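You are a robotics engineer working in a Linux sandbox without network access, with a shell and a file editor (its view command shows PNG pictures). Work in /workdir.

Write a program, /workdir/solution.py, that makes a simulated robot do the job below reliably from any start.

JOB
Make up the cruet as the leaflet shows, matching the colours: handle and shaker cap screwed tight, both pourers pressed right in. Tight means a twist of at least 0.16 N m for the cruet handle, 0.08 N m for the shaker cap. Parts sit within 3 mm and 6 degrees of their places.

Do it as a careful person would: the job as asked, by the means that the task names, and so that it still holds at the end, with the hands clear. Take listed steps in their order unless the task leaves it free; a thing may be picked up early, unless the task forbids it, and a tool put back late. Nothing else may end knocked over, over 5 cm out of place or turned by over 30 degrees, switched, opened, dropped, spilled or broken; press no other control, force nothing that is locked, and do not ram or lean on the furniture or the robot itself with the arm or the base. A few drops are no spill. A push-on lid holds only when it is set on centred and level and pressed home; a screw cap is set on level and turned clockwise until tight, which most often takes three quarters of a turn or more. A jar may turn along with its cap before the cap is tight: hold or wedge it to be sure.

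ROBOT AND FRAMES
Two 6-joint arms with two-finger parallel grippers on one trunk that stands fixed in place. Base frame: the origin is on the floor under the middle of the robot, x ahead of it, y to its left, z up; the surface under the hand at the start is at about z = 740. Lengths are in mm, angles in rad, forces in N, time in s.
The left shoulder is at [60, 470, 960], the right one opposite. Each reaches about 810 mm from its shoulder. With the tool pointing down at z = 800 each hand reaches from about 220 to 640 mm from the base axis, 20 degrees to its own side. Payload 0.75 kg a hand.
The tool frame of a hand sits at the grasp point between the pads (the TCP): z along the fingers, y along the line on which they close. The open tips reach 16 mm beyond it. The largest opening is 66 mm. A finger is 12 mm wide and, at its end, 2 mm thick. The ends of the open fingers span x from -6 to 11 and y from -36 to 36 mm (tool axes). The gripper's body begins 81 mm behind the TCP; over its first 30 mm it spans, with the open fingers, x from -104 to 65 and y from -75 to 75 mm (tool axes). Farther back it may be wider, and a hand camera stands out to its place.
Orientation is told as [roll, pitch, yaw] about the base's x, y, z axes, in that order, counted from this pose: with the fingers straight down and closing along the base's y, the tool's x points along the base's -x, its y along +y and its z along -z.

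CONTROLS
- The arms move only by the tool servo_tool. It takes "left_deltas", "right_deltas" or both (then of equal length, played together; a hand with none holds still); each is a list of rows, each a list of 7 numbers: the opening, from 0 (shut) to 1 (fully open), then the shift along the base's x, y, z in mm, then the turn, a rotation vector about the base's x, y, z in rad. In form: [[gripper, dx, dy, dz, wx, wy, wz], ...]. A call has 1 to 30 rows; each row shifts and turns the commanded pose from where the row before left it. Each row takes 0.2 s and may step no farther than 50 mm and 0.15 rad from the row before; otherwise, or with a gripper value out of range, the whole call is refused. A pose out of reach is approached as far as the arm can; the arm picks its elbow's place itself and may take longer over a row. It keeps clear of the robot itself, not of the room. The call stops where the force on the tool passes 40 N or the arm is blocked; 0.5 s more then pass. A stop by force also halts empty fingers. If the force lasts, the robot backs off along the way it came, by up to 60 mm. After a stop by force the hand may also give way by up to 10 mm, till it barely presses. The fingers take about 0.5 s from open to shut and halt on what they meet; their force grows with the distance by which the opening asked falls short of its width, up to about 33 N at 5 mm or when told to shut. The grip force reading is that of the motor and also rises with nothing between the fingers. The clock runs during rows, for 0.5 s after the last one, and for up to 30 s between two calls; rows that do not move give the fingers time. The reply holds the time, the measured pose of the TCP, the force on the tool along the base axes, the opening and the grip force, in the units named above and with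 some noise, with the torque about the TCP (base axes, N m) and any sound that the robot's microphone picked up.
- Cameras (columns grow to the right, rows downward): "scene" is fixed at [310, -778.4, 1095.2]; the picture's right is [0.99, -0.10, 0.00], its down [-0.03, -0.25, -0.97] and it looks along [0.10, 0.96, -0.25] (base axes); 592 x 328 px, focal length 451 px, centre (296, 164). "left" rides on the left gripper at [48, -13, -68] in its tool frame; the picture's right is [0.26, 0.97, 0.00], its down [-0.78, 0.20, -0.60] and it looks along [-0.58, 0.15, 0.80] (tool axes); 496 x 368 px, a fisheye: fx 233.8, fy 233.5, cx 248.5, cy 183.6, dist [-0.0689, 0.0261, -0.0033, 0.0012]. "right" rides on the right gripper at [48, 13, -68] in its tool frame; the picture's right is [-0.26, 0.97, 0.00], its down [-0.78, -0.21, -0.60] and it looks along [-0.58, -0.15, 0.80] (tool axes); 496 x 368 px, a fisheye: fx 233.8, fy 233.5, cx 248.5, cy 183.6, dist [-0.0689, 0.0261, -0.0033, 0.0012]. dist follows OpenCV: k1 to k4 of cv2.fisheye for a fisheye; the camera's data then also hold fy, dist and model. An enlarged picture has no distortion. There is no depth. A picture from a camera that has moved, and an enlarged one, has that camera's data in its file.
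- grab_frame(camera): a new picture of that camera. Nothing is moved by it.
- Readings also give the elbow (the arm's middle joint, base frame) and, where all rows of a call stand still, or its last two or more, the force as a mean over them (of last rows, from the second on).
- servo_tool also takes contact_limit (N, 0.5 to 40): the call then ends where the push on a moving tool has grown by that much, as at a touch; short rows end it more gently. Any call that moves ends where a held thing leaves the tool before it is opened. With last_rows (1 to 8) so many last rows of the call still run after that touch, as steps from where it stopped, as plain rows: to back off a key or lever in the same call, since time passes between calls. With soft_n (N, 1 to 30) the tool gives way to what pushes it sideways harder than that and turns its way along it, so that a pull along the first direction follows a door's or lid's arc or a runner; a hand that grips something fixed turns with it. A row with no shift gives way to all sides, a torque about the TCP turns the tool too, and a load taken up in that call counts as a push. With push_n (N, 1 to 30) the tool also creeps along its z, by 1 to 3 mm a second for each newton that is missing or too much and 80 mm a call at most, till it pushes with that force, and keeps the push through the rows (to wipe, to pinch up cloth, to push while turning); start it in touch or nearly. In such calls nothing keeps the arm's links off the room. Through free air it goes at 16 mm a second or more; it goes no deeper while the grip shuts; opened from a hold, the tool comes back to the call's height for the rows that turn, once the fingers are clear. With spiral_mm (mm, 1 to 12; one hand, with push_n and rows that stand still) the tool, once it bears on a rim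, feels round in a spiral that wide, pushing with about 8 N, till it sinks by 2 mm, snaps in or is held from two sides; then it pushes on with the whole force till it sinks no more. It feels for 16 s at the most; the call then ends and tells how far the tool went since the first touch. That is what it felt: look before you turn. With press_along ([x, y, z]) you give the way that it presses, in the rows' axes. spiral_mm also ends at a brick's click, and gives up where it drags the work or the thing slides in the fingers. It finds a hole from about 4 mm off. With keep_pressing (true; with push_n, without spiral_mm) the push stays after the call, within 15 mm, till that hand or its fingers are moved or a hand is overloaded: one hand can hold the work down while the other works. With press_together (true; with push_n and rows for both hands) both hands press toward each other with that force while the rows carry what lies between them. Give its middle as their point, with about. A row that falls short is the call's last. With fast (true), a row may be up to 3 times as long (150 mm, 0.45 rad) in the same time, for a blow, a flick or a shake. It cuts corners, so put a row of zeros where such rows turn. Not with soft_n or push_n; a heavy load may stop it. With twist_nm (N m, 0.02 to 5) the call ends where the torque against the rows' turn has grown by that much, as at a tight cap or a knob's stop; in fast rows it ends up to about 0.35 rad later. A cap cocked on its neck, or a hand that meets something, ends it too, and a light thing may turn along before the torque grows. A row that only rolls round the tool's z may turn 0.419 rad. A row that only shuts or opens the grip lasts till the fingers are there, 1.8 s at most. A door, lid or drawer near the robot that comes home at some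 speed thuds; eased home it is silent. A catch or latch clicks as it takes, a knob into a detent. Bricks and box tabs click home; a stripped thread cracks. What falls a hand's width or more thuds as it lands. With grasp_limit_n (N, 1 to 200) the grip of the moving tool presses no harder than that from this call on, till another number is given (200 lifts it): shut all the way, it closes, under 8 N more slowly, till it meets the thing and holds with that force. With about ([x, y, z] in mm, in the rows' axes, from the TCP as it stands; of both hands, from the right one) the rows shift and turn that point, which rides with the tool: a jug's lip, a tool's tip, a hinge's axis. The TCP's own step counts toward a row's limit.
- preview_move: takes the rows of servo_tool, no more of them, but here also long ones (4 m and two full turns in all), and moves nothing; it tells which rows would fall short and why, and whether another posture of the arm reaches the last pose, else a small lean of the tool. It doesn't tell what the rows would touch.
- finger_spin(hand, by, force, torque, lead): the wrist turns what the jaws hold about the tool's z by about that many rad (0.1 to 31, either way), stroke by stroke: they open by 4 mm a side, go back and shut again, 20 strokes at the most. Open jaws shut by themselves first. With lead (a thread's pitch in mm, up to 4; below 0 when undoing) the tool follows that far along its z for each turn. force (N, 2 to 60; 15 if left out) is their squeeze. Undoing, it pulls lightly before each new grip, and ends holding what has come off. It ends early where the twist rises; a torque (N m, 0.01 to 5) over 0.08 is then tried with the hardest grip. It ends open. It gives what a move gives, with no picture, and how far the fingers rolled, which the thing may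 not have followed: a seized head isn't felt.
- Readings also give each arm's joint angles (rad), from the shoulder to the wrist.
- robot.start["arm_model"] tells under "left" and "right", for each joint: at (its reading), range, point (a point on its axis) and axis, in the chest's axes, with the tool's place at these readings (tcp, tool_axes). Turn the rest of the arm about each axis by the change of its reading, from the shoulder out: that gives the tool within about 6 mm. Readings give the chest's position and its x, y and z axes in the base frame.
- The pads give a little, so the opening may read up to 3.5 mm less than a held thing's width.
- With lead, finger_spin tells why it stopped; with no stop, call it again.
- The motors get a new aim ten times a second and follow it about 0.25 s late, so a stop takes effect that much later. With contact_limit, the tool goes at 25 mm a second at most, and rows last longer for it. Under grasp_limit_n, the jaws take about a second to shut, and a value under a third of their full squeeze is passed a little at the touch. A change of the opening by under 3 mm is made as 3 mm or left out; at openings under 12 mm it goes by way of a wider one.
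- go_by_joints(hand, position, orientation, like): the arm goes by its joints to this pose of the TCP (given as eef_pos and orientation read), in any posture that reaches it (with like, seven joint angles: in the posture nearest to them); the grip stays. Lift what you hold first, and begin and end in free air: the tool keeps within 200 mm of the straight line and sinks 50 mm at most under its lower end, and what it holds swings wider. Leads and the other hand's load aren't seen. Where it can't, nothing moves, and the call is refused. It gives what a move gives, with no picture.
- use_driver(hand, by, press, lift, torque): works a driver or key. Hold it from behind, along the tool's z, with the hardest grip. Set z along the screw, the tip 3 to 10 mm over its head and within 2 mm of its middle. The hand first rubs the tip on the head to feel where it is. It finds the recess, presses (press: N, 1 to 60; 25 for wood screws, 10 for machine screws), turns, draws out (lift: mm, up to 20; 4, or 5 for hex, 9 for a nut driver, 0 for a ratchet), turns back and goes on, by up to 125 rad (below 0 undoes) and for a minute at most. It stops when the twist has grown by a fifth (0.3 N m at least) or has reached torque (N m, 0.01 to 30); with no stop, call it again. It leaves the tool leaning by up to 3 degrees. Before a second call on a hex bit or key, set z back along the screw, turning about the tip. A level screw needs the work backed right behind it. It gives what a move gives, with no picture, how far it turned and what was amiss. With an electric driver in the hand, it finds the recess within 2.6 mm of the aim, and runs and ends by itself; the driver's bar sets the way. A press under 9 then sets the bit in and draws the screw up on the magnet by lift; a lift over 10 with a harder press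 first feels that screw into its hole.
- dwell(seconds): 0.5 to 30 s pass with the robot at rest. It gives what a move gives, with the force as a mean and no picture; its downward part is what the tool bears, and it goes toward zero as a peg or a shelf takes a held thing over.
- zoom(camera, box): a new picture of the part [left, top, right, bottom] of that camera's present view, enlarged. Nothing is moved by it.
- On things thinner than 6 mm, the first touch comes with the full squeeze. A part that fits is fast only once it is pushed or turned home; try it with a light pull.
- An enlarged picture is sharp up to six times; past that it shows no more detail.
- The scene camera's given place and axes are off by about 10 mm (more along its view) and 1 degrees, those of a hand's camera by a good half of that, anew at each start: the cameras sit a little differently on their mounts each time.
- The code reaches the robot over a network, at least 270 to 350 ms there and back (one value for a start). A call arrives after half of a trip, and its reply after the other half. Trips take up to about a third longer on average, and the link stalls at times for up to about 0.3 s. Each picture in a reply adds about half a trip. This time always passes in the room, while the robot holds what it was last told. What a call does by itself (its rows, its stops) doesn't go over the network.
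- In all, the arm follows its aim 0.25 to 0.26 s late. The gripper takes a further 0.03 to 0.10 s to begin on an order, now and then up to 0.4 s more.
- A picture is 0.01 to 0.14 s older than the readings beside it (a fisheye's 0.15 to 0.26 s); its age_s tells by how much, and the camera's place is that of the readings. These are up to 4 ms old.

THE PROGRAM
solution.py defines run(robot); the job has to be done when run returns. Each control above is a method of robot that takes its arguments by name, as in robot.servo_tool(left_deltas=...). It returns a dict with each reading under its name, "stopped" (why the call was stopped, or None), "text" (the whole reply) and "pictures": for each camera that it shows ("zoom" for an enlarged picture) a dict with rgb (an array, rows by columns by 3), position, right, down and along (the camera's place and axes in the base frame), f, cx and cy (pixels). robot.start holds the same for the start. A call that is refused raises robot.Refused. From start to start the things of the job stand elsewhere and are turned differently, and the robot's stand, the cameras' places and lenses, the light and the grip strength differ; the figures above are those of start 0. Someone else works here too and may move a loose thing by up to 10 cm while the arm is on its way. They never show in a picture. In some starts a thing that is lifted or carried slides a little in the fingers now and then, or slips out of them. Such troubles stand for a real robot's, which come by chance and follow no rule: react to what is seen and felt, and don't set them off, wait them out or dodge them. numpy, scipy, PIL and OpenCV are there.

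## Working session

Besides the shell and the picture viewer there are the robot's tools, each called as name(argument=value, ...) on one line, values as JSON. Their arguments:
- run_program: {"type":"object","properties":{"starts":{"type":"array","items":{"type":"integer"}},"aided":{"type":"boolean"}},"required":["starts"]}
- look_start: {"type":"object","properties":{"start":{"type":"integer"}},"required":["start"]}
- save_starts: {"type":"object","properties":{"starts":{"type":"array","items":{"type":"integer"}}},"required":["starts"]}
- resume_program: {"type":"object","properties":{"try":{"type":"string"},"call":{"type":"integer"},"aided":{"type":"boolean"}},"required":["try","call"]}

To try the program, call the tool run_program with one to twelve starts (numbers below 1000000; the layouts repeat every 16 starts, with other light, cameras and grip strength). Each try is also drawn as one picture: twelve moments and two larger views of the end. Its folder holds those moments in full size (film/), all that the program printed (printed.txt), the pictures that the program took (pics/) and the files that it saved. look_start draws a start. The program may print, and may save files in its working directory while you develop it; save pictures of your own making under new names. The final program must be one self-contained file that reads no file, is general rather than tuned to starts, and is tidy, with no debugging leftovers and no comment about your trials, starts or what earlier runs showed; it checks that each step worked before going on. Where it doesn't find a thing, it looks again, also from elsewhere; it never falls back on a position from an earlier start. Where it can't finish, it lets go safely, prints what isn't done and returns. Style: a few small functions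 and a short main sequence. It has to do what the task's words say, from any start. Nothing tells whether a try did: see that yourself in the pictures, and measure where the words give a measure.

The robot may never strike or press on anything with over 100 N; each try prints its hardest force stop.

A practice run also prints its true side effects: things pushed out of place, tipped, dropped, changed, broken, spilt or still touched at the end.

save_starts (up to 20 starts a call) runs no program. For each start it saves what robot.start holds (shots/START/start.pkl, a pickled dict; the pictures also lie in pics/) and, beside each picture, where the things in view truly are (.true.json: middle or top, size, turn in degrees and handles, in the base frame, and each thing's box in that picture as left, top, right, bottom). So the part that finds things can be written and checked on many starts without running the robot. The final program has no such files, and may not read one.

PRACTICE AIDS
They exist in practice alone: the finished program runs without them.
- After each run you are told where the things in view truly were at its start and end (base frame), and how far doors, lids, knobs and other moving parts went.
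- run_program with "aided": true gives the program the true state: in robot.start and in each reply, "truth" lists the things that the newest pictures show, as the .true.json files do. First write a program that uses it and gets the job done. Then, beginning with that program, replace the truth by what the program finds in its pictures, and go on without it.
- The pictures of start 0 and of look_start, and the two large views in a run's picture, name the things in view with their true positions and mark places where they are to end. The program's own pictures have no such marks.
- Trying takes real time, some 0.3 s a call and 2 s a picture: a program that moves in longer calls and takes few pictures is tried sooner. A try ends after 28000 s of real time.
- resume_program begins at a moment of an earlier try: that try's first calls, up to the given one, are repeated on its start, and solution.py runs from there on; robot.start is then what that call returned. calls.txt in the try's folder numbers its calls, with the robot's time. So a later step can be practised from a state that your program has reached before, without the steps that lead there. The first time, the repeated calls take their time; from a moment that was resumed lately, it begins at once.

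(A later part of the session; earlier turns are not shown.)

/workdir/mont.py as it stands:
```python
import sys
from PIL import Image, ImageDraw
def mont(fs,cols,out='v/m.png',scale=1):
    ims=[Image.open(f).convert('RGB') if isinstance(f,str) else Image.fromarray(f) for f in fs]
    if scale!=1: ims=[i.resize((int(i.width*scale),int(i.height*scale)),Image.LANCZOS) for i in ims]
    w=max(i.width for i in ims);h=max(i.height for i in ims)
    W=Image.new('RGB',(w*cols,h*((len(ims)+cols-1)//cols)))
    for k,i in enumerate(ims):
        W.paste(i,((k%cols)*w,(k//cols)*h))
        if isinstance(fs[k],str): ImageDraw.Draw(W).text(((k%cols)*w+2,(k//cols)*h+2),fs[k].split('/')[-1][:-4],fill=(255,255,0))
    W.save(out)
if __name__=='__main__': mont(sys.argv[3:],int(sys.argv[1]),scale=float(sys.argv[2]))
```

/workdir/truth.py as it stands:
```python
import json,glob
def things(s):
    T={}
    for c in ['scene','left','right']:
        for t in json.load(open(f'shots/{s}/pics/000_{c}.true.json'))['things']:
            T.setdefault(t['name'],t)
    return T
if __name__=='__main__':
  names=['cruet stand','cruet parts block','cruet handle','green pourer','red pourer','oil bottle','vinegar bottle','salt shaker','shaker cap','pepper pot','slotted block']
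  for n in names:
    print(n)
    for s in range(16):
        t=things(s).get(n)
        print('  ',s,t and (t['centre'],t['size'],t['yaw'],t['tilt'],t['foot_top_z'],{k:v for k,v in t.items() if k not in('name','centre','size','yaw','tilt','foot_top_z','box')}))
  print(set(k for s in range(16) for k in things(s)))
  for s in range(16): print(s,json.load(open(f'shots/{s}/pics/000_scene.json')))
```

```bash
cd /workdir; cat src/f_plan.py src/g_steps.py
```

```text
# ---------------------------------------------------------------- planning

PARK = np.array([0.45, -0.45, 2.05, 0, 1.55, 0])


class Room:
    """What else is about: the robot's platform, the leaflet that leans behind the parts, other work."""

    def __init__(self):
        self.rear, self.span, self.clutter = 650, (0, 0), np.full(PLAN.shape[:2], 99.0)

    def chart(self, pictures):
        """Whatever shows edges on the table and is no part of the cruet is taken as clutter."""
        total, count, points = 0, 0, PLAN + (TABLE + 15) * Z
        for picture in pictures:
            picture.recall()
            pixels = picture.project(points)
            free = picture.free * np.prod([1 - picture.cover(thing.pose(), thing.bulk) for thing in known()], 0)
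            weight = sample(free, pixels) * (300 / norm(points - picture.T[:3, 3], axis=2)).clip(0, 1) ** 3
            busy = cv2.dilate(norm(grain(0.4 * picture.tint), axis=2), np.ones((7, 7)))
            total, count = total + weight * sample(busy, pixels), count + weight
        busy = np.uint8(cv2.GaussianBlur(total / (count + 0.3), (0, 0), 4) > 0.4)
        self.clutter = CELL * distance_transform_edt(1 - cv2.morphologyEx(busy, cv2.MORPH_OPEN, np.ones((13, 13))))
        x, y, _ = np.vstack([carry(thing.pose(), thing.skin) for thing in known()]).T
        self.rear, self.span = x.max() + 25, (min(y.min(), self.span[0]), max(y.max(), self.span[1]))

    def distance(self, points):
        x, y, z = np.moveaxis(points - PLAN[0, 0], -1, 0)
        aside = map_coordinates(self.clutter, [y / CELL, x / CELL], order=1, mode="nearest")
        x = points[..., 0]
        return np.min([np.hypot((x - 195).clip(0), (z - 835).clip(0)), 0.82 * (self.rear - x) + 0.57 * (z - TABLE),
                       np.hypot(aside, (z - TABLE - 70).clip(0))], 0)


ROOM = Room()


def clearance(arm, q, gap=None, close=(), ignore=(), loaded=False):
    """How far the arm at the joint angles stays from the table and the things it may come close to, and from all else."""
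    balls, held = arm.balls(q, gap), arm.held()
    points, radii = balls.centres, balls.radii
    if loaded and held:
        skin = carry(chain(arm.hand.shoulder, q)[-1] @ inv(arm.hand.pose()) @ held.pose(), held.skin)
        points, radii = np.concatenate([points, skin], -2), np.r_[radii, np.zeros(len(held.skin))]
    near = [points[..., 2] - FLOOR.pose()[2, 3]] + [o.distance(points) for o in known(held, *ignore) if o in close]
    rest = [o.distance(points) for o in known(held, *ignore, *close) + [ROOM, arm.other().balls()]]
    return (np.min(near, 0) - radii).min(-1), (np.min(rest, 0) - radii).min(-1)


def merit(arm, poses, wanted=8, **how):
    """Rates runs of tool poses: 1 with ample reach and room, under 0 where they can't be done."""
    q = arm.joints_for(poses)
    score = np.nan_to_num(np.minimum(q - LOWEST, HIGHEST - q) / 0.25, nan=-1).min((-2, -1)).clip(-1, 1)
    score[(np.abs(np.diff(q, axis=-2)) > 1.5).any((-2, -1))] = -1
    for k in range(poses.shape[-3]):
        fine = score > 0
        if fine.any():
            near, rest = clearance(arm, q[fine, k], **how)
            score[fine] = np.min([score[fine], near / 2.5, (rest - 1.5) / wanted], 0)
    return score


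def with_approach(tools):
    """Each tool pose with those that lead to it: backwards along the fingers, and straight up."""
    tools = tools[..., None, :, :]
    return np.concatenate([tools, tools @ shift(np.outer([-20, -45], Z)), shift([45 * Z]) @ tools], -3)


def rate(arm, thing, grip, tools):
    return merit(arm, with_approach(tools), gap=grip.opening, close=[BLOCK, SEATS[thing][0]], ignore=[thing])


def ratings(thing, grip, T):
    """Each arm's rating of each tilt and spin of the grip, were the thing at that pose."""
    fine = (np.abs(TILTS) < 1.95) | (thing.size < 45)
    return np.array([rate(arm, thing, grip, T @ grip.tools) for arm in ARMS]) * fine[:, None]


def choose_grasp(grip, here, there):
    """The score, arm and tool pose on the thing that serve best to carry it, from the ratings at both ends."""
    there = there.max(2, keepdims=True)
    worst = np.minimum(here, there)
    score = np.where(worst > 0, 2 + worst + 0.1 * (here + there) - 0.6 * np.abs(TILTS)[:, None], 0)
    best = np.unravel_index(score.argmax(), score.shape)
    return score[best], ARMS[best[0]], grip.tools[best[1:]]


def free_spots(thing):
    """Places with the most room about them, well apart, on the stretch of table that has borne parts."""
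    points = PLAN[::8, ::8].reshape(-1, 3) + (TABLE + 10) * Z
    points = points[(points[:, :2] > [270, ROOM.span[0]]).all(1) & (points[:, :2] < [500, ROOM.span[1] - 35]).all(1)]
    room, spots = np.min([o.distance(points) for o in known(thing) + [ROOM]], 0), []
    for k in np.argsort(-room):
        if room[k] > 45 and all(norm(points[k, :2] - spot) > 70 for spot in spots):
            spots.append(points[k, :2])
    return spots[:10]


def choose_stop(thing, there):
    """Where to put the thing down on its way, to take it anew: score, pose, and the arm, grip and tool pose to get it there."""
    upright = thing.pose()[2, 2] > 0.7 and thing not in FITTINGS
    rest, main, stops = thing.rests[0 if upright else -1][0], thing.grips[0], []
    for (x, y), heading in itertools.product(free_spots(thing), [0] if upright else np.arange(6) * np.pi / 3):
        T = FLOOR.pose() @ shift([x, y, 0]) @ about(Z, heading) @ shift(-rest[:3, :3] @ thing.middle * [1, 1, 0]) @ rest
        if min(o.distance(carry(T, thing.skin)).min() for o in known(thing) + [ROOM]) > 15:
            stops.append((choose_grasp(main, ratings(thing, main, T), there)[0], T))
    plans = [(0, None, None, None, None)]
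    for grip in thing.grips:
        here = ratings(thing, grip, thing.pose())
        for second, T in sorted(stops, key=lambda stop: -stop[0])[:20 * (here.max() > 0)]:
            first, arm, tool = choose_grasp(grip, here, ratings(thing, grip, T))
            plans.append((first * second / 2.2, T, arm, grip, tool))
    return max(plans, key=lambda plan: plan[0])


def choose_stroke(thing):
    """The arm and tool pose that can turn the thing farthest clockwise with the least tilt, and how far."""
    grip = thing.grips[0]
    fine = ratings(thing, grip, thing.pose()) > 0.4
    q = np.array([arm.joints_for(thing.pose() @ grip.tools) for arm in ARMS])
    onward = fine & np.roll(fine, 1, 2) & (np.abs(q - np.roll(q, 1, 2)).max(3) < 0.45)
    length = np.cumprod([np.roll(onward, k, 2) for k in range(27)], 0).sum(0)
    score = np.log(length + 0.01) - 1.5 * np.abs(TILTS)[:, None]
    best = np.unravel_index(score.argmax(), score.shape)
    DEBUG('  stroke', ARMS[best[0]].name, np.degrees(TILTS[best[1]]).round(), best[2] * 10, length[best] * 10)
    return ARMS[best[0]], grip.tools[best[1:]], np.radians(10 * length[best])


def route(arm, goal):
    """The clearest and shortest way to the goal's joint angles, by way of raised poses."""
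    def raised(q):
        T = chain(arm.hand.shoulder, q)[-1]
        inward = (arm.hand.shoulder - T[:3, 3]) * [1, 1, 0]
        lifts = [shift(up * Z + back * inward / norm(inward)) for up, back in
                 ((50, 0), (50, 50), (110, 0), (110, 60), (180, 40), (180, 120), (250, 140))]
        return [q] + [p for p in arm.joints_for(np.array(lifts) @ T) if np.abs(p - q).max() < 2 and (p > LOWEST).all()]

    def cost(a, b):
        if a is b:
            return 0
        q = np.linspace(a, b, 20)
        tips = chain(arm.hand.shoulder, q)[-1][:, :3, 3]
        needed = (at_ends - 1 + 0.2 * norm(tips[:, None] - ends, axis=2)).min(1).clip(None, 30)
        short = (needed - np.minimum(*clearance(arm, q, loaded=True))).max()
        return 1000 * max(short, 0) + norm(np.diff(tips, axis=0), axis=1).sum() + 60 * np.abs(b - a).max() + 40

    start = arm.joints()
    ends = chain(arm.hand.shoulder, np.array([start, goal]))[-1][:, :3, 3]
    at_ends = np.minimum(*clearance(arm, np.array([start, goal]), loaded=True))
    if cost(start, goal) < 1000:
        return [start, goal]
    ups = [(cost(start, q), q) for q in raised(start) + [PARK * arm.signs]]
    downs = [(cost(q, goal), q) for q in raised(goal)]
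    ways = [(up + cost(a, b) + down, [start, a, b, goal]) for up, a in ups for down, b in downs if up + down < 12000]
    total, way = min(ways, key=lambda way: way[0])
    DEBUG('  route', round(total))
    if total > 12000:
        raise Trouble("no free way for the arm")
    return way


def travel(arm, goal):
    way = route(arm, goal)
    steps = [np.linspace(a, b, int(np.abs(b - a).max() / 0.06) + 2)[1:] for a, b in zip(way, way[1:])]
    if arm.follow(np.vstack(steps)):
        raise Trouble("the arm was stopped on its way")


def park(arm):
    if np.abs(arm.joints() - PARK * arm.signs).max() > 0.1:
        travel(arm, PARK * arm.signs)


def viewpoint(arm, points, ignore=()):
    """The joint angles from which the arm's camera sees the points best; None if there are none."""
    target, camera = points.mean(0), arm.mount[:3, 3]
    grid = np.array(list(itertools.product(np.radians(np.arange(0, 360, 20)), np.radians([0, 15, 30, 45]), (160, 210, 270))))
    turn = about(Z, grid[:, 0]) @ about(Y, -grid[:, 1]) @ DOWN
    poses = shift(target) @ turn @ shift(-camera - np.outer(grid[:, 2], [-0.31, 0, 0.95]))
    score, found = merit(arm, poses[:, None], wanted=35), [(-9, None)]
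    for k in np.flatnonzero(score > 0.5):
        eye = carry(poses[k], camera[None])[0]
        hidden = np.any([o.hides(eye, points) for o in known(*ignore) + [arm.other().balls()]], 0)
        q = arm.joints_for(poses[k])
        found.append((0.5 * score[k] - 2 * hidden.mean() - grid[k, 2] / 300 + 0.3 * grid[k, 1]
                      - 0.05 * np.abs(q - arm.joints()).max(), q))
    return max(found, key=lambda view: view[0])[1]

# ---------------------------------------------------------------- looking

# the left hand's views over the table (x, y, z, heading, tilt); the right hand's are their mirror images
SURVEY = np.array([(300, 100, 1000, -0.35, 0), (400, 40, 990, -0.35, 0.17), (460, 130, 990, -0.17, 0.26),
                   (400, 270, 990, -1.3, 0.35), (300, 240, 980, -0.7, 0.52), (250, 200, 1020, -0.17, -0.17)])


def survey(arm, scatter):
    """Pictures of the whole table. Their mean shows only the fingers sharp, which calibrates the camera's mount."""
    arm.jaws(OPEN)
    pictures = []
    for view in (SURVEY + scatter * RANDOM.uniform([-1, -1, 0, -0.01, -0.002], [1, 1, 1, 0.01, 0.002], SURVEY.shape)):
        x, y, z, heading, tilt = view * [1, arm.side, 1, arm.side, 1]
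        q = arm.joints_for(shift([x, y, z]) @ about(Z, heading) @ about(Y, -tilt) @ DOWN)
        if not np.isnan(q).any():
            travel(arm, q)
            pictures.append(arm.picture())
    Picture(arm, dict(pictures[-1].shot, rgb=np.mean([picture.shot["rgb"] for picture in pictures], 0))).fit(arm.fingers)
    park(arm)
    return pictures


def still_there(thing, pictures):
    for scale in (1, 3):
        unsettle(thing, scale)
        quality = agreement(thing, pictures)
        DEBUG('  still', thing.name, round(quality, 2))
        if quality > 0.36:
            return True


def take_stock():
    """Finds the things that are new or not where they were, with the free hands' cameras."""
    for scatter in (0, 30, 40):
        for arm in ARMS:
            park(arm)
        pictures = [picture for arm in ARMS if not arm.held() for picture in survey(arm, scatter)]
        SNAP(pictures, [])
        if not (STAND.parent and still_there(STAND, pictures)) and any(find(STAND, [picture]) for picture in pictures):
            agreement(STAND, pictures)
        for thing in known(STAND, *[arm.held() for arm in ARMS]):
            if STAND.parent and not still_there(thing, pictures):
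                thing.parent = None
        missing = [thing for thing in THINGS if not thing.parent and not find(thing, pictures)]
        if not missing:
            ROOM.chart(pictures)
        for arm in ARMS:
            arm.read()
        REPORT('stock')
        if not missing:
            return
    raise Trouble("can't find the " + ", ".join(thing.name for thing in missing))


def unsettle(thing, scale=1):
    """Allows for the thing having shifted: on the table, within its seat or in the fingers."""
    if thing.parent is FLOOR:
        BELIEF.loosen(thing.part, scale * loose(1.5, 0, 0, 1 / thing.size))
    elif thing.parent in THINGS:
        BELIEF.loosen(thing.part, scale * loose(0.6, 0.7, 0.008), keep=[0.6, 0.6, 1, 0.6, 0.6, 1])
    else:
        BELIEF.loosen(thing.part, scale * np.array([1.5, 0.2, 1.5, 0.015, 0.04, 0.015]))


def look(arms, *things):
    """Fits the things with what they stand on, and then all else nearby, to new pictures from these arms."""
    def stack(thing):
        return stack(thing.parent) + [thing] if thing in THINGS else []

    pictures = [arm.picture() for arm in arms]
    SNAP(pictures, things)
    first = list(dict.fromkeys(sum(map(stack, things), [])))
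    for thing in first:
        for scale, enough in ((1, 0.4), (3, 0.5), (6, 0.55)):
            unsettle(thing, scale)
            found = [picture.fit(thing, enough) or 0 for picture in pictures]
            NOTE(thing, scale, found)
            if max(found) > enough or thing not in things:
                break
        else:
            SHOW(pictures, things)
            raise Trouble(f"the {thing.name} isn't where it was")
    for picture, thing in itertools.product(pictures, known(*first)):
        if norm(thing.centre() - picture.T[:3, 3]) < 300:
            picture.fit(thing)
    SHOW(pictures, things)


def watch(arm, T, ignore=()):
    """Brings the other hand's camera to bear on the place T; returns the arms that see it."""
    other = arm.other()
    points = carry(T, ring_points(8, np.repeat([2, 15], 6), np.arange(12) * np.pi / 3))
    q = viewpoint(other, points, ignore)
    if q is None:
        return [arm]
    travel(other, q)
    return [other, arm]


# ---------------------------------------------------------------- handling

def clasp(arm, thing, grip, tool):
    """Brings the open fingers round the thing, checking on the way that it is still there, and shuts them."""
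    park(arm.other())
    arm.grip = grip
    arm.jaws(grip.opening)
    travel(arm, arm.joints_for(thing.pose() @ tool @ shift(-45 * Z)))
    look([arm], thing)
    arm.line(thing.pose() @ tool @ shift(-22 * Z))
    look([arm], thing)
    T = thing.pose() @ tool
    arm.glide(T, T[:3, 2], grip.pinch)
    REPORT('at', thing)
    arm.jaws(0)
    DEBUG('  gap', arm.gap, arm.told('grip_force'), arm.told('contact_force'))
    if not -4.5 < arm.gap - grip.width < 2:
        raise Trouble(f"missed the {thing.name}")


def unclasp(arm):
    arm.relax()
    arm.jaws(arm.grip.opening)
    arm.line(arm.hand.pose() @ shift(-45 * Z))


def pick(arm, thing, grip, tool):
    """Grips the thing, which centres it between the fingers, and lifts it."""
    DEBUG(' pick', thing.name, arm.name, grip.width, 'tilt', np.degrees(np.arccos(-tool[2, 2])).round() * np.sign(-tool[2, 0]))
    clasp(arm, thing, grip, tool)
    thing.attach(arm.hand, np.array([0.7, 2, 0.7, 0.02, 0.02, 0.02]))
    T, waist = arm.hand.pose(), carry(thing.pose(), grip.waist[None])[0]
    H = T[:3, 1] @ twists(shift(-waist))[:3] @ (thing.sway() - arm.hand.sway())
    DEBUG('  off centre', (T[:3, 1] @ (waist - T[:3, 3])).round(1))
    BELIEF.learn(H[None], [T[:3, 1] @ (T[:3, 3] - waist)], [0.4])
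    if arm.line(shift(40 * Z) @ arm.hand.pose()):
        raise Trouble(f"can't lift the {thing.name}")
    if BLOCK.distance(waist - np.outer(np.arange(0, 160, 10), Z)).min() < 15:
        unsettle(BLOCK, 3)
    look([arm], thing)
    REPORT('lifted', thing)


def place(arm, base, spot, depth=0, proud=0):
    """Lowers the held thing onto that spot of the base, turned as suits the arm, and lets go when it is down."""
    def over(height):
        return shift(height * Z) @ base.pose() @ spot @ inv(thing.pose()) @ arm.hand.pose()

    thing, involved = arm.held(), [base] if base in THINGS else []
    scores = rate(arm, thing, arm.grip, base.pose() @ spot @ SPINS @ inv(thing.pose()) @ arm.hand.pose())
    spot = spot @ SPINS[np.argmax(scores + 0.2 * sum(np.roll(scores, k) for k in (-2, -1, 1, 2)))]
    DEBUG('  spin', scores.max().round(2))
    travel(arm, arm.joints_for(over(depth + 30)))
    arms = watch(arm, shift(depth * Z) @ base.pose() @ spot, [thing, base])
    for _ in range(4):
        look(arms, *involved, thing)
        arm.line(over(depth + 12))
        look(arms, *involved, thing)
        REPORT('over', thing)
        arm.glide(over(0), -Z, (inv(arm.hand.pose()) @ thing.pose())[:3, 3])
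        look(arms, *involved, thing)
        miss = difference(base.pose() @ spot, thing.pose())
        DEBUG('  down', (miss * [1, 1, 1, 57, 57, 57]).round(1), arm.told('contact_force'))
        REPORT('down', thing)
        if miss[2] < proud + 2.5 and norm(miss[:2]) < 3:
            MARK('down ' + thing.name)
            thing.put(base, shift(np.clip(miss[2], 0, proud) * Z) @ base.pose() @ spot, loose(1, 0.5, 0.01))
            unclasp(arm)
            look(arms, thing)
            REPORT('released', thing)
            return
        arm.relax()
        arm.line(shift((depth + 20 - miss[2]) * Z) @ arm.hand.pose())
    raise Trouble(f"the {thing.name} doesn't go down")


def fetch(thing):
    """Picks the thing up so that it can be seated, if need be after setting it down somewhere handier."""
    main = thing.grips[0]
    there = ratings(thing, main, seat(thing))
    score, arm, tool = choose_grasp(main, ratings(thing, main, thing.pose()), there)
    DEBUG(' fetch', thing.name, score.round(2))
    if score < 1.8:
        better, stop, carrier, grip, hold = choose_stop(thing, there)
        if better > score:
            pick(carrier, thing, grip, hold)
            place(carrier, FLOOR, inv(FLOOR.pose()) @ stop)
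            park(carrier)
            park(carrier.other())
            score, arm, tool = choose_grasp(main, ratings(thing, main, thing.pose()), there)
    if not score:
        raise Trouble(f"no hand can bring the {thing.name} to its place")
    pick(arm, thing, main, tool)


def twist(arm, angle, push, pace=0.1, **limits):
    """Turns the gripped thing clockwise while pressing it down; tells whether that was stopped."""
    arm.follow(arm.joints()[None], push=push)
    tool = arm.hand.pose()
    axis = shift(carry(tool, arm.grip.pinch[None])[0])
    turns = about(Z, -np.linspace(0, angle, int(angle / pace) + 2)[1:])
    return arm.follow(arm.joints_for(axis @ turns @ inv(axis) @ tool), push=push, **limits)


def screw(thing, push, torque):
    """Turns the thing stroke by stroke until a new stroke meets that torque at once, then winds it a little more.

    The push keeps what it sits on from turning along."""
    for _ in range(26):
        arm, tool, angle = choose_stroke(thing)
        clasp(arm, thing, thing.grips[0], tool)
        before = arm.hand.pose()
        stopped = twist(arm, angle, push, twist_nm=torque)
        tight = "torque" in str(stopped) and norm(difference(before, arm.hand.pose())[3:]) < 0.35
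        DEBUG('  twisted', np.degrees(difference(before, arm.hand.pose())[5]).round(), arm.told('contact_force'), arm.told('ft_torque'))
        if tight:
            twist(arm, 0.3, push + 2, pace=0.04)
            DEBUG('  wound', arm.told('contact_force'), arm.told('ft_torque'))
        unclasp(arm)
        if tight:
            return arm
    raise Trouble(f"the {thing.name} doesn't get tight")


def press(thing):
    """Pushes the pourer straight down, harder and harder, until it snaps home."""
    arm, tool, _ = choose_stroke(thing)
    clasp(arm, thing, thing.grips[0], tool)
    for push in range(10, 46, 5):
        if arm.follow(arm.joints()[None], push=push) or arm.told("contact_force")[2] > 29:
            break
    DEBUG('  pressed', push, arm.told('contact_force'))
    unclasp(arm)
    thing.put(thing.parent, shift(1.5 * Z) @ seat(thing), loose(0.5, 2.5, 0.01))
    return arm


FASTEN = {HANDLE: lambda: screw(HANDLE, 10, 0.2), CAP: lambda: screw(CAP, 16, 0.09),
          GREEN_POURER: lambda: press(GREEN_POURER), RED_POURER: lambda: press(RED_POURER)}


def mount(thing):
    """Takes the thing from wherever it has got to, on the table, in a hand or on its seat, to its finished state."""
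    base, at, depth, proud = SEATS[thing]
    if thing.parent is FLOOR:
        for arm in ARMS:
            park(arm)
        fetch(thing)
    for arm in ARMS:
        if arm.held() is thing:
            place(arm, base, shift(at), depth, proud)
    MARK('mounted ' + thing.name)
    if thing in FASTEN:
        arm = FASTEN[thing]()
        look(watch(arm, thing.pose(), [thing, base]), thing)
    beside, above, askew = off_seat(thing)
    DEBUG('  off seat', round(beside, 1), round(above, 1), round(np.degrees(askew), 1))
    REPORT('done', thing)
    if beside > 3 or above > 2 or askew > 0.09:
        raise Trouble(f"the {thing.name} isn't right home")


def clear_hands():
    """Backs both hands off; what has slipped out of one counts as lost."""
    for arm in ARMS:
        if arm.held() and arm.gap < arm.grip.width - 4.5:
            arm.held().parent = None
        if arm.held():
            arm.relax()
            arm.line(shift(30 * Z) @ arm.hand.pose())
        elif arm.opening == 0:
            unclasp(arm)


def insist(thing):
    """Mounts the thing; after any trouble, looks the table over and goes on from how things stand."""
    for attempt in range(6):
        try:
            if attempt:
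                clear_hands()
                take_stock()
            return mount(thing)
        except Trouble as trouble:
            print(f"Trouble with the {thing.name}: {trouble}")
            ALERT(thing, trouble)
    raise Trouble(f"gave up on the {thing.name}")
```

```bash
cd /workdir; ls runs/029_start18 | head -80 | tr '\n' ' '; echo; grep -n "pourer\|green" runs/029_start18/log.txt | head -5; awk '/MARK done vinegar/{f=1} f' runs/029_start18/log.txt | cut -c1-200 | head -110
```

```text
calls.txt film film.png log.txt look033_0.jpg look035_0.jpg look045_0.jpg look050_0.jpg look050_1.jpg look053_0.jpg look053_1.jpg look065_0.jpg look065_1.jpg look070_0.jpg look070_1.jpg look076_0.jpg look078_0.jpg look096_0.jpg look098_0.jpg look118_0.jpg look120_0.jpg look139_0.jpg look141_0.jpg look159_0.jpg look161_0.jpg look182_0.jpg look184_0.jpg look202_0.jpg look204_0.jpg look223_0.jpg look223_1.jpg look229_0.jpg look231_0.jpg look240_0.jpg look245_0.jpg look245_1.jpg look248_0.jpg look248_1.jpg look257_0.jpg look257_1.jpg look262_0.jpg look262_1.jpg look268_0.jpg look270_0.jpg look279_0.jpg look283_0.jpg look283_1.jpg look286_0.jpg look286_1.jpg look299_0.jpg look299_1.jpg look304_0.jpg look304_1.jpg look309_0.jpg look311_0.jpg look321_0.jpg look326_0.jpg look326_1.jpg look329_0.jpg look329_1.jpg look342_0.jpg look342_1.jpg look347_0.jpg look347_1.jpg look354_0.jpg look356_0.jpg look366_0.jpg look388_0.jpg look388_1.jpg look391_0.jpg look391_1.jpg look398_0.jpg look398_1.jpg look402_0.jpg look402_1.jpg look405_0.jpg look405_1.jpg look411_0.jpg look411_1.jpg look415_0.jpg 
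9:find green pourer [0.53]
10:find red pourer [0.51]
18:  # stock green p err [1.5 2.1 0.1] tilt 88.5 90 true 579 179 751 yaw -9
166: fetch green pourer 1.66
167: pick green pourer left 7 tilt -75.0
MARK done vinegar bottle call 347 t 696.4
 fetch green pourer 1.66
 pick green pourer left 7 tilt -75.0
  look 354 greenp 0.53
  look 356 greenp 0.49
  # at green p err [ 0.3  1.2 -0.3] tilt 87.4 90 true 579 181 751 yaw -9
  gap 6.2 23.2 [-8.2  5.3  3.3]
  off centre 0.2
  look 366 greenp 0.34 greenp*3 0.25 greenp*6 0.13
Trouble with the green pourer: the green pourer isn't where it was
MARK trouble call 366 t 753.5
  still stand 0.82
  still parts block 0.87
  still oil bottle 0.69
  still vinegar bottle 0.78
  still salt shaker 0.64
  still shaker cap 0.81
  still pepper pot 0.67
  still handle 0.6
  still red pourer 0.57
  # stock parts b err [0.5 0.6 0.1] tilt 0.5 0 true 556 68 751 yaw -106
  # stock oil bot err [-0.6  1.2  1.6] tilt 0.3 0 true 375 79 807 yaw -15
  # stock vinegar err [-0.4 -1.   1.4] tilt 0.4 0 true 351 -32 807 yaw 144
  # stock salt sh err [ 0.   2.2 -0.4] tilt 0.4 0 true 371 241 767 yaw -154
  # stock shaker  err [-1.2  1.9  0.2] tilt 0.6 0 true 250 173 747 yaw 80
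  # stock pepper  err [-0.8 -0.2 -0.1] tilt 0.7 0 true 412 14 783 yaw 26
  # stock handle err [0.4 0.1 0.9] tilt 0.5 0 true 362 24 839 yaw -23
  # stock green p err [3.3 3.2 2.5] tilt 75.8 78 true 252 372 1040 yaw -103
  # stock red pou err [ 1.8 -0.  -0.4] tilt 88.0 90 true 498 -165 751 yaw -101
  spin 1.0
  look 388 stand 0.64/0.92 oilbot 0.75/0.70 greenp 0.60/0.30
  look 391 stand 0.65/0.77 oilbot 0.74/0.72 greenp 0.62/0.31
  # over green p err [2.5 2.1 0.2] tilt 0.5 3 true 372 80 905 yaw 26
  look 398 stand 0.62/0.86 oilbot 0.78/0.66 greenp 0.59/0.25
  down [ 1.2 -0.4 13.6 -3.   0.2  0.4] [-6.7  5.4 13.1]
  # down green p err [ 2.6  3.5 -0.5] tilt 2.4 4 true 374 76 891 yaw 25
  look 402 stand 0.56/0.74 oilbot 0.77/0.65 greenp 0.63/0.19
  look 405 stand 0.60/0.83 oilbot 0.78/0.71 greenp 0.65/0.35
  # over green p err [ 2.9  2.7 -0.7] tilt 0.3 2 true 372 78 905 yaw 25
  look 411 stand 0.63/0.87 oilbot 0.66/0.49 greenp 0.58/0.41
  down [-0.9 -1.3 13.7 -2.1  1.   0.1] [-7.3  5.6 11.6]
  # down green p err [ 3.4  2.3 -1.4] tilt 2.1 3 true 372 75 892 yaw 26
  look 415 stand 0.61/0.73 oilbot 0.79/0.76 greenp 0.64/0.20
  look 418 stand 0.61/0.82 oilbot 0.74/0.68 greenp 0.61/0.27
  # over green p err [ 2.7  2.9 -0.6] tilt 0.4 1 true 369 77 902 yaw 25
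  look 424 stand 0.66/0.93 oilbot 0.74/0.65 greenp 0.61/0.28
  down [ 1.8 -2.3 13.5 -2.2 -0.4  0.3] [-4.8  2.2  8.6]
  # down green p err [ 2.9  1.9 -0.7] tilt 1.9 3 true 374 75 891 yaw 26
  look 428 stand 0.64/0.71 oilbot 0.75/0.63 greenp 0.62/0.37
  look 431 stand 0.62/0.79 oilbot 0.73/0.64 greenp 0.62/0.32
  # over green p err [2.2 2.7 0.5] tilt 0.5 1 true 373 76 907 yaw 26
  look 437 stand 0.61/0.90 oilbot 0.50/0.67 greenp 0.65/0.36
  down [ 0.4 -1.1 13.9 -2.  -0.5  0.8] [-3.2  3.5 10.8]
  # down green p err [ 2.5  2.2 -0.9] tilt 1.2 2 true 374 75 892 yaw 26
Trouble with the green pourer: the green pourer doesn't go down
MARK trouble call 439 t 864.9
  still stand 0.76
  still parts block 0.87
  still oil bottle 0.68
  still vinegar bottle 0.78
  still salt shaker 0.64
  still shaker cap 0.81
  still pepper pot 0.67
  still handle 0.57
  still red pourer 0.57
  # stock parts b err [ 0.6 -0.3  0. ] tilt 0.5 0 true 556 68 751 yaw -106
  # stock oil bot err [-0.1 -0.2  1.2] tilt 0.5 0 true 375 79 807 yaw -13
  # stock vinegar err [-1.6 -0.9  0.7] tilt 0.3 0 true 352 -33 807 yaw 144
  # stock salt sh err [ 0.1  1.5 -0.4] tilt 0.4 0 true 371 241 767 yaw -154
  # stock shaker  err [-1.   1.7  0.2] tilt 0.6 0 true 250 173 747 yaw 80
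  # stock pepper  err [-0.4 -1.3 -0.7] tilt 0.5 0 true 412 14 783 yaw 26
  # stock handle err [0.6 0.1 0.9] tilt 0.4 0 true 362 23 839 yaw -23
  # stock green p err [2.6 1.1 4.2] tilt 79.0 78 true 251 371 1037 yaw -103
  # stock red pou err [ 1.6 -0.8 -0.5] tilt 87.8 90 true 498 -165 751 yaw -101
  spin 1.0
  look 461 stand 0.62/0.86 oilbot 0.78/0.69 greenp 0.60/0.24
  look 464 stand 0.62/0.85 oilbot 0.81/0.71 greenp 0.58/0.22
  # over green p err [ 3.1  3.1 -1. ] tilt 0.1 2 true 372 77 905 yaw 15
  look 470 stand 0.63/0.94 oilbot 0.69/0.60 greenp 0.59/0.41
  down [-0.5 -0.7 13.7 -2.4  0.5  0.3] [-3.3  2.1  8.7]
  # down green p err [ 4.3  2.  -1.2] tilt 1.9 3 true 373 76 892 yaw 16
  look 474 stand 0.60/0.77 oilbot 0.76/0.67 greenp 0.64/0.23
  look 477 stand 0.64/0.84 oilbot 0.78/0.70 greenp 0.63/0.24
  # over green p err [ 4.6  2.8 -0.9] tilt 0.4 2 true 372 77 908 yaw 16
  look 484 stand 0.67/0.91 oilbot 0.76/0.69 greenp 0.51/0.30
  down [-1.5 -1.  13.4 -2.2 -0.3 -0.1] [-7.5  4.8 13.8]
  # down green p err [ 4.6  2.9 -1.8] tilt 1.6 3 true 371 75 892 yaw 16
  look 488 stand 0.67/0.83 oilbot 0.72/0.74 greenp 0.58/0.21
  look 491 stand 0.61/0.81 oilbot 0.76/0.69 greenp 0.62/0.23
  # over green p err [ 3.9  2.6 -0.9] tilt 0.4 2 true 371 76 908 yaw 16
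  look 497 stand 0.64/0.90 oilbot 0.65/0.67 greenp 0.56/0.37
  down [ 0.2 -0.2 13.5 -1.1 -0.9  0.6] [-5.4  4.   9.3]
  # down green p err [ 3.9  2.8 -1.5] tilt 0.7 2 true 373 75 892 yaw 16
  look 501 stand 0.66/0.81 oilbot 0.74/0.70 greenp 0.67/0.16
  look 504 stand 0.62/0.79 oilbot 0.75/0.69 greenp 0.57/0.17
  # over green p err [ 3.9  2.8 -0.7] tilt 0.6 2 true 372 76 905 yaw 16
  look 510 stand 0.61/0.90 oilbot 0.77/0.69 greenp 0.55/0.31
  down [-0.1 -1.4 13.7 -1.9 -0.5 -0. ] [-4.7  1.9  8.4]
  # down green p err [ 4.   2.8 -1.7] tilt 1.6 3 true 373 75 892 yaw 16
Trouble with the green pourer: the green pourer doesn't go down
MARK trouble call 512 t 975.6
  still stand 0.78
  still parts block 0.88
  still oil bottle 0.64
  still vinegar bottle 0.81
  still salt shaker 0.67
  still shaker cap 0.8
  still pepper pot 0.69
  still handle 0.56
  still red pourer 0.54
```

```bash
cd /workdir; python3 mont.py 2 0.8 runs/029_start18/look356_0.jpg runs/029_start18/look366_0.jpg runs/029_start18/look391_0.jpg runs/029_start18/look391_1.jpg; awk '/MARK done vinegar/{f=1} f' runs/029_start20/log.txt | grep -v "still\|# stock" | cut -c1-200 | head -60
```

```text
MARK done vinegar bottle call 520 t 1016.2
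  route 650
 fetch green pourer 2.74
 pick green pourer left 23 tilt -40.0
  look 528 greenp 0.59
  look 530 greenp 0.54
  # at green p err [ 1.3 -1.8 -0.4] tilt 89.3 90 true 613 145 751 yaw -145
  gap 21.4 26.0 [-5.1  2.2  3.6]
  off centre 1.5
  look 540 greenp 0.38 greenp*3 0.51
  # lifted green p err [ 1.5 -2.   1. ] tilt 80.4 90 true 609 144 787 yaw -144
  spin 1.0
  route 638
  look 545 stand 0.52/0.67 oilbot 0.55/0.00 greenp 0.32/0.79
  look 548 stand 0.52/0.67 oilbot 0.54/0.62 greenp 0.31/0.75
  # over green p err [ 1.2  0.6 -0.9] tilt 0.8 12 true 411 104 902 yaw 44
  look 554 stand 0.53/0.65 oilbot 0.58/0.77 greenp 0.46/0.73
  down [ 0.6  1.  14.2  1.4 -0.1  1.1] [-1.9  1.7  9.2]
  # down green p err [1.3 0.7 0.6] tilt 1.6 12 true 414 105 890 yaw 44
  look 558 stand 0.53/0.69 oilbot 0.56/0.61 greenp 0.33/0.76
  look 561 stand 0.52/0.67 oilbot 0.59/0.00 greenp 0.31/0.73
  # over green p err [ 1.1  0.6 -0.3] tilt 0.5 13 true 413 104 905 yaw 43
  look 567 stand 0.56/0.65 oilbot 0.48/0.74 greenp 0.42/0.77
  down [-0.  -0.8 15.1  0.  -0.6  0.7] [ 1.   0.  11.5]
  # down green p err [1.  0.8 1.8] tilt 0.3 13 true 415 104 890 yaw 44
  look 571 stand 0.57/0.69 oilbot 0.55/0.00 greenp 0.32/0.78
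  look 574 stand 0.54/0.68 oilbot 0.59/0.73 greenp 0.36/0.79
  # over green p err [1.7 0.1 0.3] tilt 0.1 13 true 414 107 902 yaw 44
  look 580 stand 0.52/0.72 oilbot 0.41/0.76 greenp 0.47/0.78
  down [ 0.1 -1.4 14.8 -1.  -0.5  0.8] [-0.9  2.1 10.9]
  # down green p err [2.1 0.7 1.5] tilt 0.8 13 true 415 103 890 yaw 44
  look 584 stand 0.53/0.66 oilbot 0.57/0.00 greenp 0.29/0.78
  look 587 stand 0.53/0.67 oilbot 0.61/0.43 greenp 0.35/0.77
  # over green p err [1.8 0.1 0.5] tilt 0.2 13 true 417 106 907 yaw 43
  look 593 stand 0.55/0.65 oilbot 0.44/0.58 greenp 0.35/0.78
  down [-1.1 -0.2 15.1 -0.1 -0.6  0.3] [-1.9  2.6 12.8]
  # down green p err [1.3 0.7 0.3] tilt 0.2 13 true 415 104 891 yaw 43
Trouble with the green pourer: the green pourer doesn't go down
MARK trouble call 595 t 1133.2
  spin 1.0
  look 618 stand 0.55/0.66 oilbot 0.52/0.00 greenp 0.23/0.51
  look 621 stand 0.54/0.71 oilbot 0.51/0.82 greenp 0.25/0.58
  # over green p err [ 0.   1.6 -0.4] tilt 1.0 14 true 415 107 900 yaw 152
  look 627 stand 0.59/0.63 oilbot 0.66/0.77 greenp 0.35/0.55
  down [ 0.2 -0.7 14.7  0.6 -0.5 -0.3] [ 0.9  0.3 10. ]
  # down green p err [-0.3  0.8  0. ] tilt 0.5 13 true 417 105 891 yaw 152
  look 631 stand 0.52/0.66 oilbot 0.65/0.00 greenp 0.30/0.53
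  look 634 stand 0.49/0.67 oilbot 0.61/0.00 greenp 0.30/0.56
  # over green p err [-0.9  1.5  0.2] tilt 0.7 13 true 417 105 904 yaw 152
  look 640 stand 0.53/0.65 oilbot 0.64/0.57 greenp 0.37/0.57
  down [ 0.5  1.  14.2 -0.3 -0.6 -0.2] [-2.   2.1 11.8]
  # down green p err [-0.4  1.6 -0.3] tilt 0.8 13 true 417 106 891 yaw 152
  look 644 stand 0.52/0.66 oilbot 0.60/0.00 greenp 0.27/0.61
  look 647 stand 0.51/0.67 oilbot 0.61/0.86 greenp 0.26/0.62
  # over green p err [-1.2  1.9 -0.9] tilt 0.8 13 true 418 102 905 yaw 152
  look 654 stand 0.57/0.65 oilbot 0.62/0.63 greenp 0.35/0.61
  down [ 1.1 -0.7 14.4 -0.4 -0.7 -0.5] [-1.9  1.5 13.7]
  # down green p err [-0.5  1.   0. ] tilt 0.9 13 true 418 105 891 yaw 152
  look 658 stand 0.52/0.63 oilbot 0.57/0.73 greenp 0.30/0.53
  look 661 stand 0.55/0.72 oilbot 0.64/0.00 greenp 0.31/0.60
```

View /workdir/v/m.png

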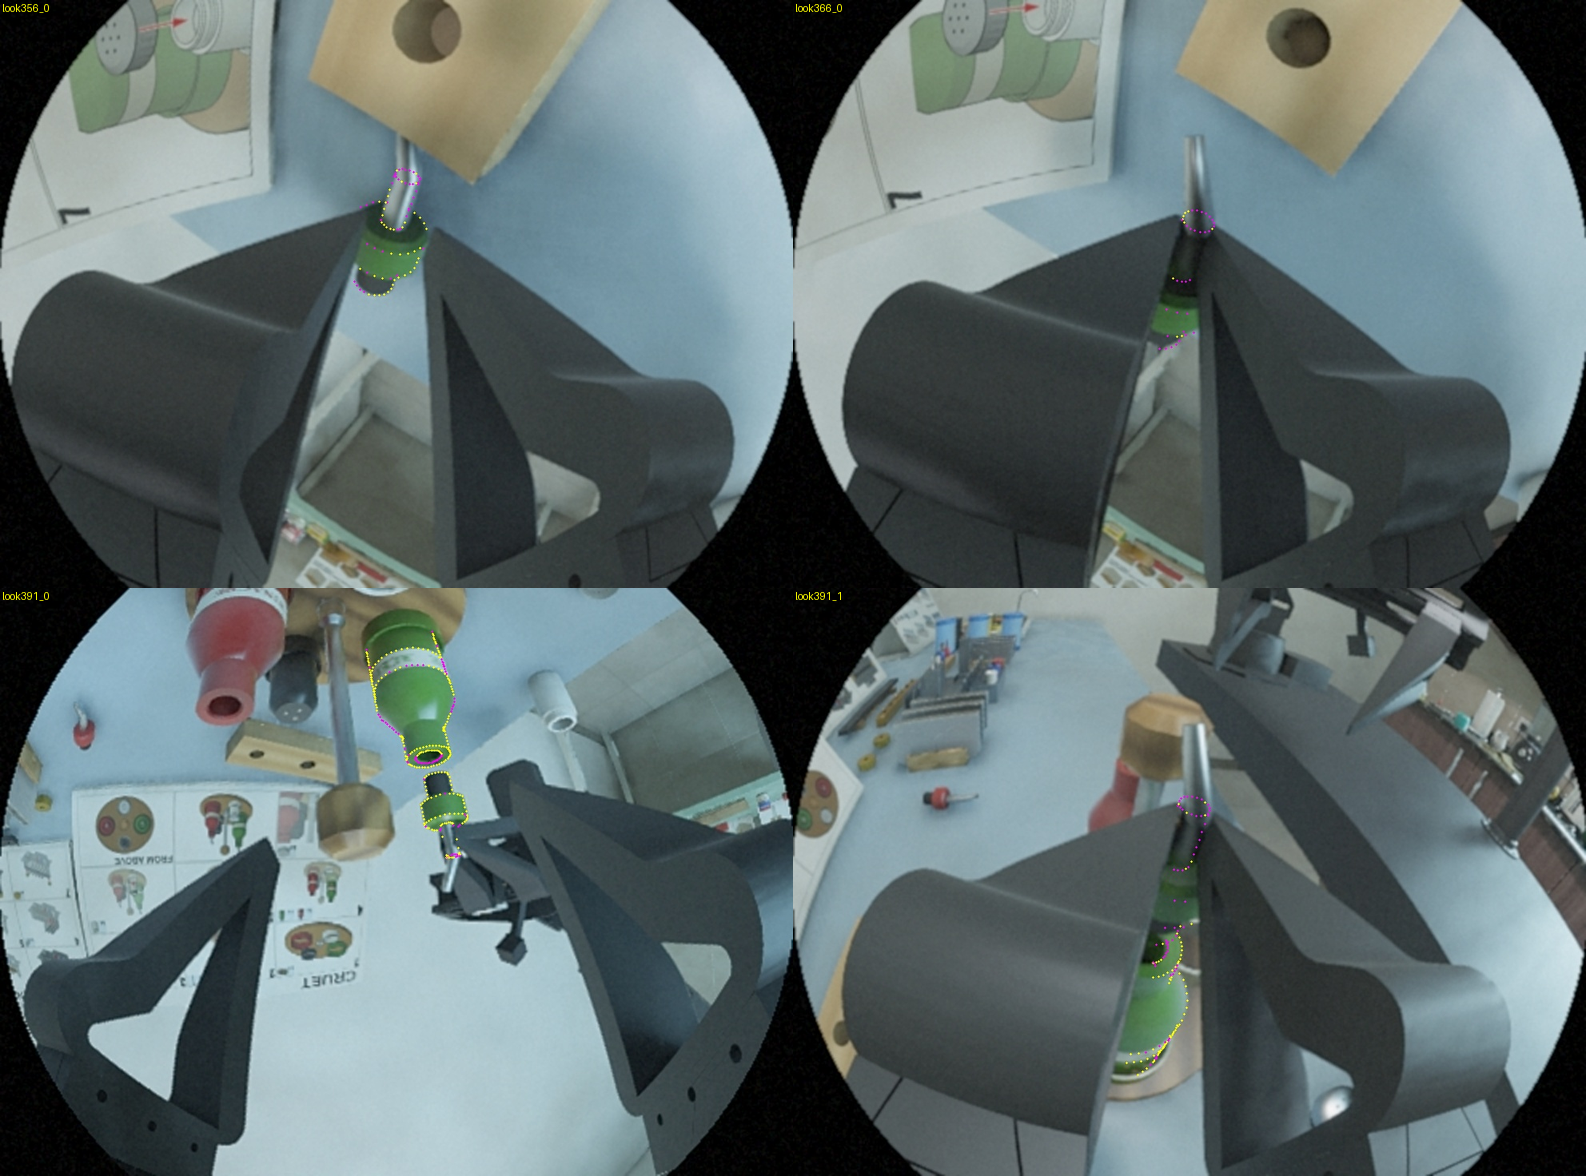

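```bash
cd /workdir; python3 mont.py 2 0.8 runs/029_start20/look530_0.jpg runs/029_start20/look540_0.jpg runs/029_start20/look548_0.jpg runs/029_start20/look548_1.jpg; cat devlib.py mont.py
```

```text
import pickle,time,sys,glob,os
def DEBUG(*a): print(*a)
def TRACE(*a): pass
def fresh():
    for f in sorted(glob.glob('/workdir/src/[a-y]_*.py')): exec(compile(open(f).read(),f,'exec'),globals())
fresh()
np.set_printoptions(linewidth=200,suppress=True)
from mont import mont
NAMES={'stand':'cruet stand','parts block':'cruet parts block','handle':'cruet handle'}
def true_centre(truth,t): return np.array(truth[NAMES.get(t.name,t.name)]['centre'])
def draw(pic,things=None,k=2):
    im=cv2.resize((255*(pic.shot['rgb']/255)**.7).astype(np.uint8),None,fx=k,fy=k,interpolation=cv2.INTER_CUBIC)
    for t in things or known():
        u,n,f=pic.outline(t)
        if len(u):
            g,s=pic.edges(u,n,1.5)
            for a,b,c in zip(u,g,s): cv2.circle(im,tuple((a*k).astype(int)),1 if k>1.6 else 0,(255,255,0) if abs(b)<.8 and c>.4 else (255,0,255),-1)
    return im
class Fake: pass
def load(run):
    fresh();L=pickle.load(open(f'/workdir/runs/{run}/log.pkl','rb'));r=Fake();r.start=L[0][1]
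    ARMS[:]=[Arm(r,'left',1),Arm(r,'right',-1)];pics=[];truth={}
    for l in L[1:]:
        if l[0]=='go':
            for a in ARMS: a.reply=l[3];a.read()
        else:
            pics.append(Picture(ARMS[l[1]=='right'],l[2]['pictures'][l[1]]));truth.update({t['name']:t for t in l[2]['truth']})
    return pics,truth
from truth import things as true_things
def layout(s,rng=None):
    fresh();r=Fake();r.start=pickle.load(open(f'/workdir/shots/{s}/start.pkl','rb'))
    ARMS[:]=[Arm(r,'left',1),Arm(r,'right',-1)];T=true_things(s)
    for a in ARMS: a.hand.read(PARK*a.signs)
    for t in THINGS:
        d=T[NAMES.get(t.name,t.name)];c=np.array(d['centre'],float);yaw=np.radians(d['yaw'])
        if d['tilt']==0: P=shift([c[0],c[1],d['foot_top_z'][0]])@about(Z,yaw)
        elif t is HANDLE: P=shift([c[0],c[1],740])@about(Z,np.radians(93 if s==4 else 86))@shift(-81*X)@t.rests[1][0]
        else: P=shift([c[0],c[1],740])@about(Z,yaw-np.pi/2)@shift(-31*X)@t.rests[1][0]
        t.put(FLOOR,P,loose(1))
    ROOM.rear=max(carry(t.pose(),t.skin)[:,0].max() for t in THINGS)+25
    y=np.vstack([carry(t.pose(),t.skin) for t in THINGS])[:,1];ROOM.span=(y.min(),y.max())
    return T
def dev():
    fresh();exec(open('/workdir/dev_tail.py').read(),globals());globals()['print']=say
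    globals().update(DEBUG=lambda *a:None,TRACE=lambda *a:None,SNAP=lambda *a:None)
    r=Fake();r.start=pickle.load(open('/workdir/shots/0/start.pkl','rb'));ARMS[:]=[Arm(r,'left',1),Arm(r,'right',-1)]
def snap(path):
    state,shots,things,DEV['truth']=pickle.load(open(path,'rb'));SETSTATE(state)
    return [Picture(ARMS[k],shot) for k,q,shot in shots],[THINGS[k] for k in things]
import sys
from PIL import Image, ImageDraw
def mont(fs,cols,out='v/m.png',scale=1):
    ims=[Image.open(f).convert('RGB') if isinstance(f,str) else Image.fromarray(f) for f in fs]
    if scale!=1: ims=[i.resize((int(i.width*scale),int(i.height*scale)),Image.LANCZOS) for i in ims]
    w=max(i.width for i in ims);h=max(i.height for i in ims)
    W=Image.new('RGB',(w*cols,h*((len(ims)+cols-1)//cols)))
    for k,i in enumerate(ims):
        W.paste(i,((k%cols)*w,(k//cols)*h))
        if isinstance(fs[k],str): ImageDraw.Draw(W).text(((k%cols)*w+2,(k//cols)*h+2),fs[k].split('/')[-1][:-4],fill=(255,255,0))
    W.save(out)
if __name__=='__main__': mont(sys.argv[3:],int(sys.argv[1]),scale=float(sys.argv[2]))
```

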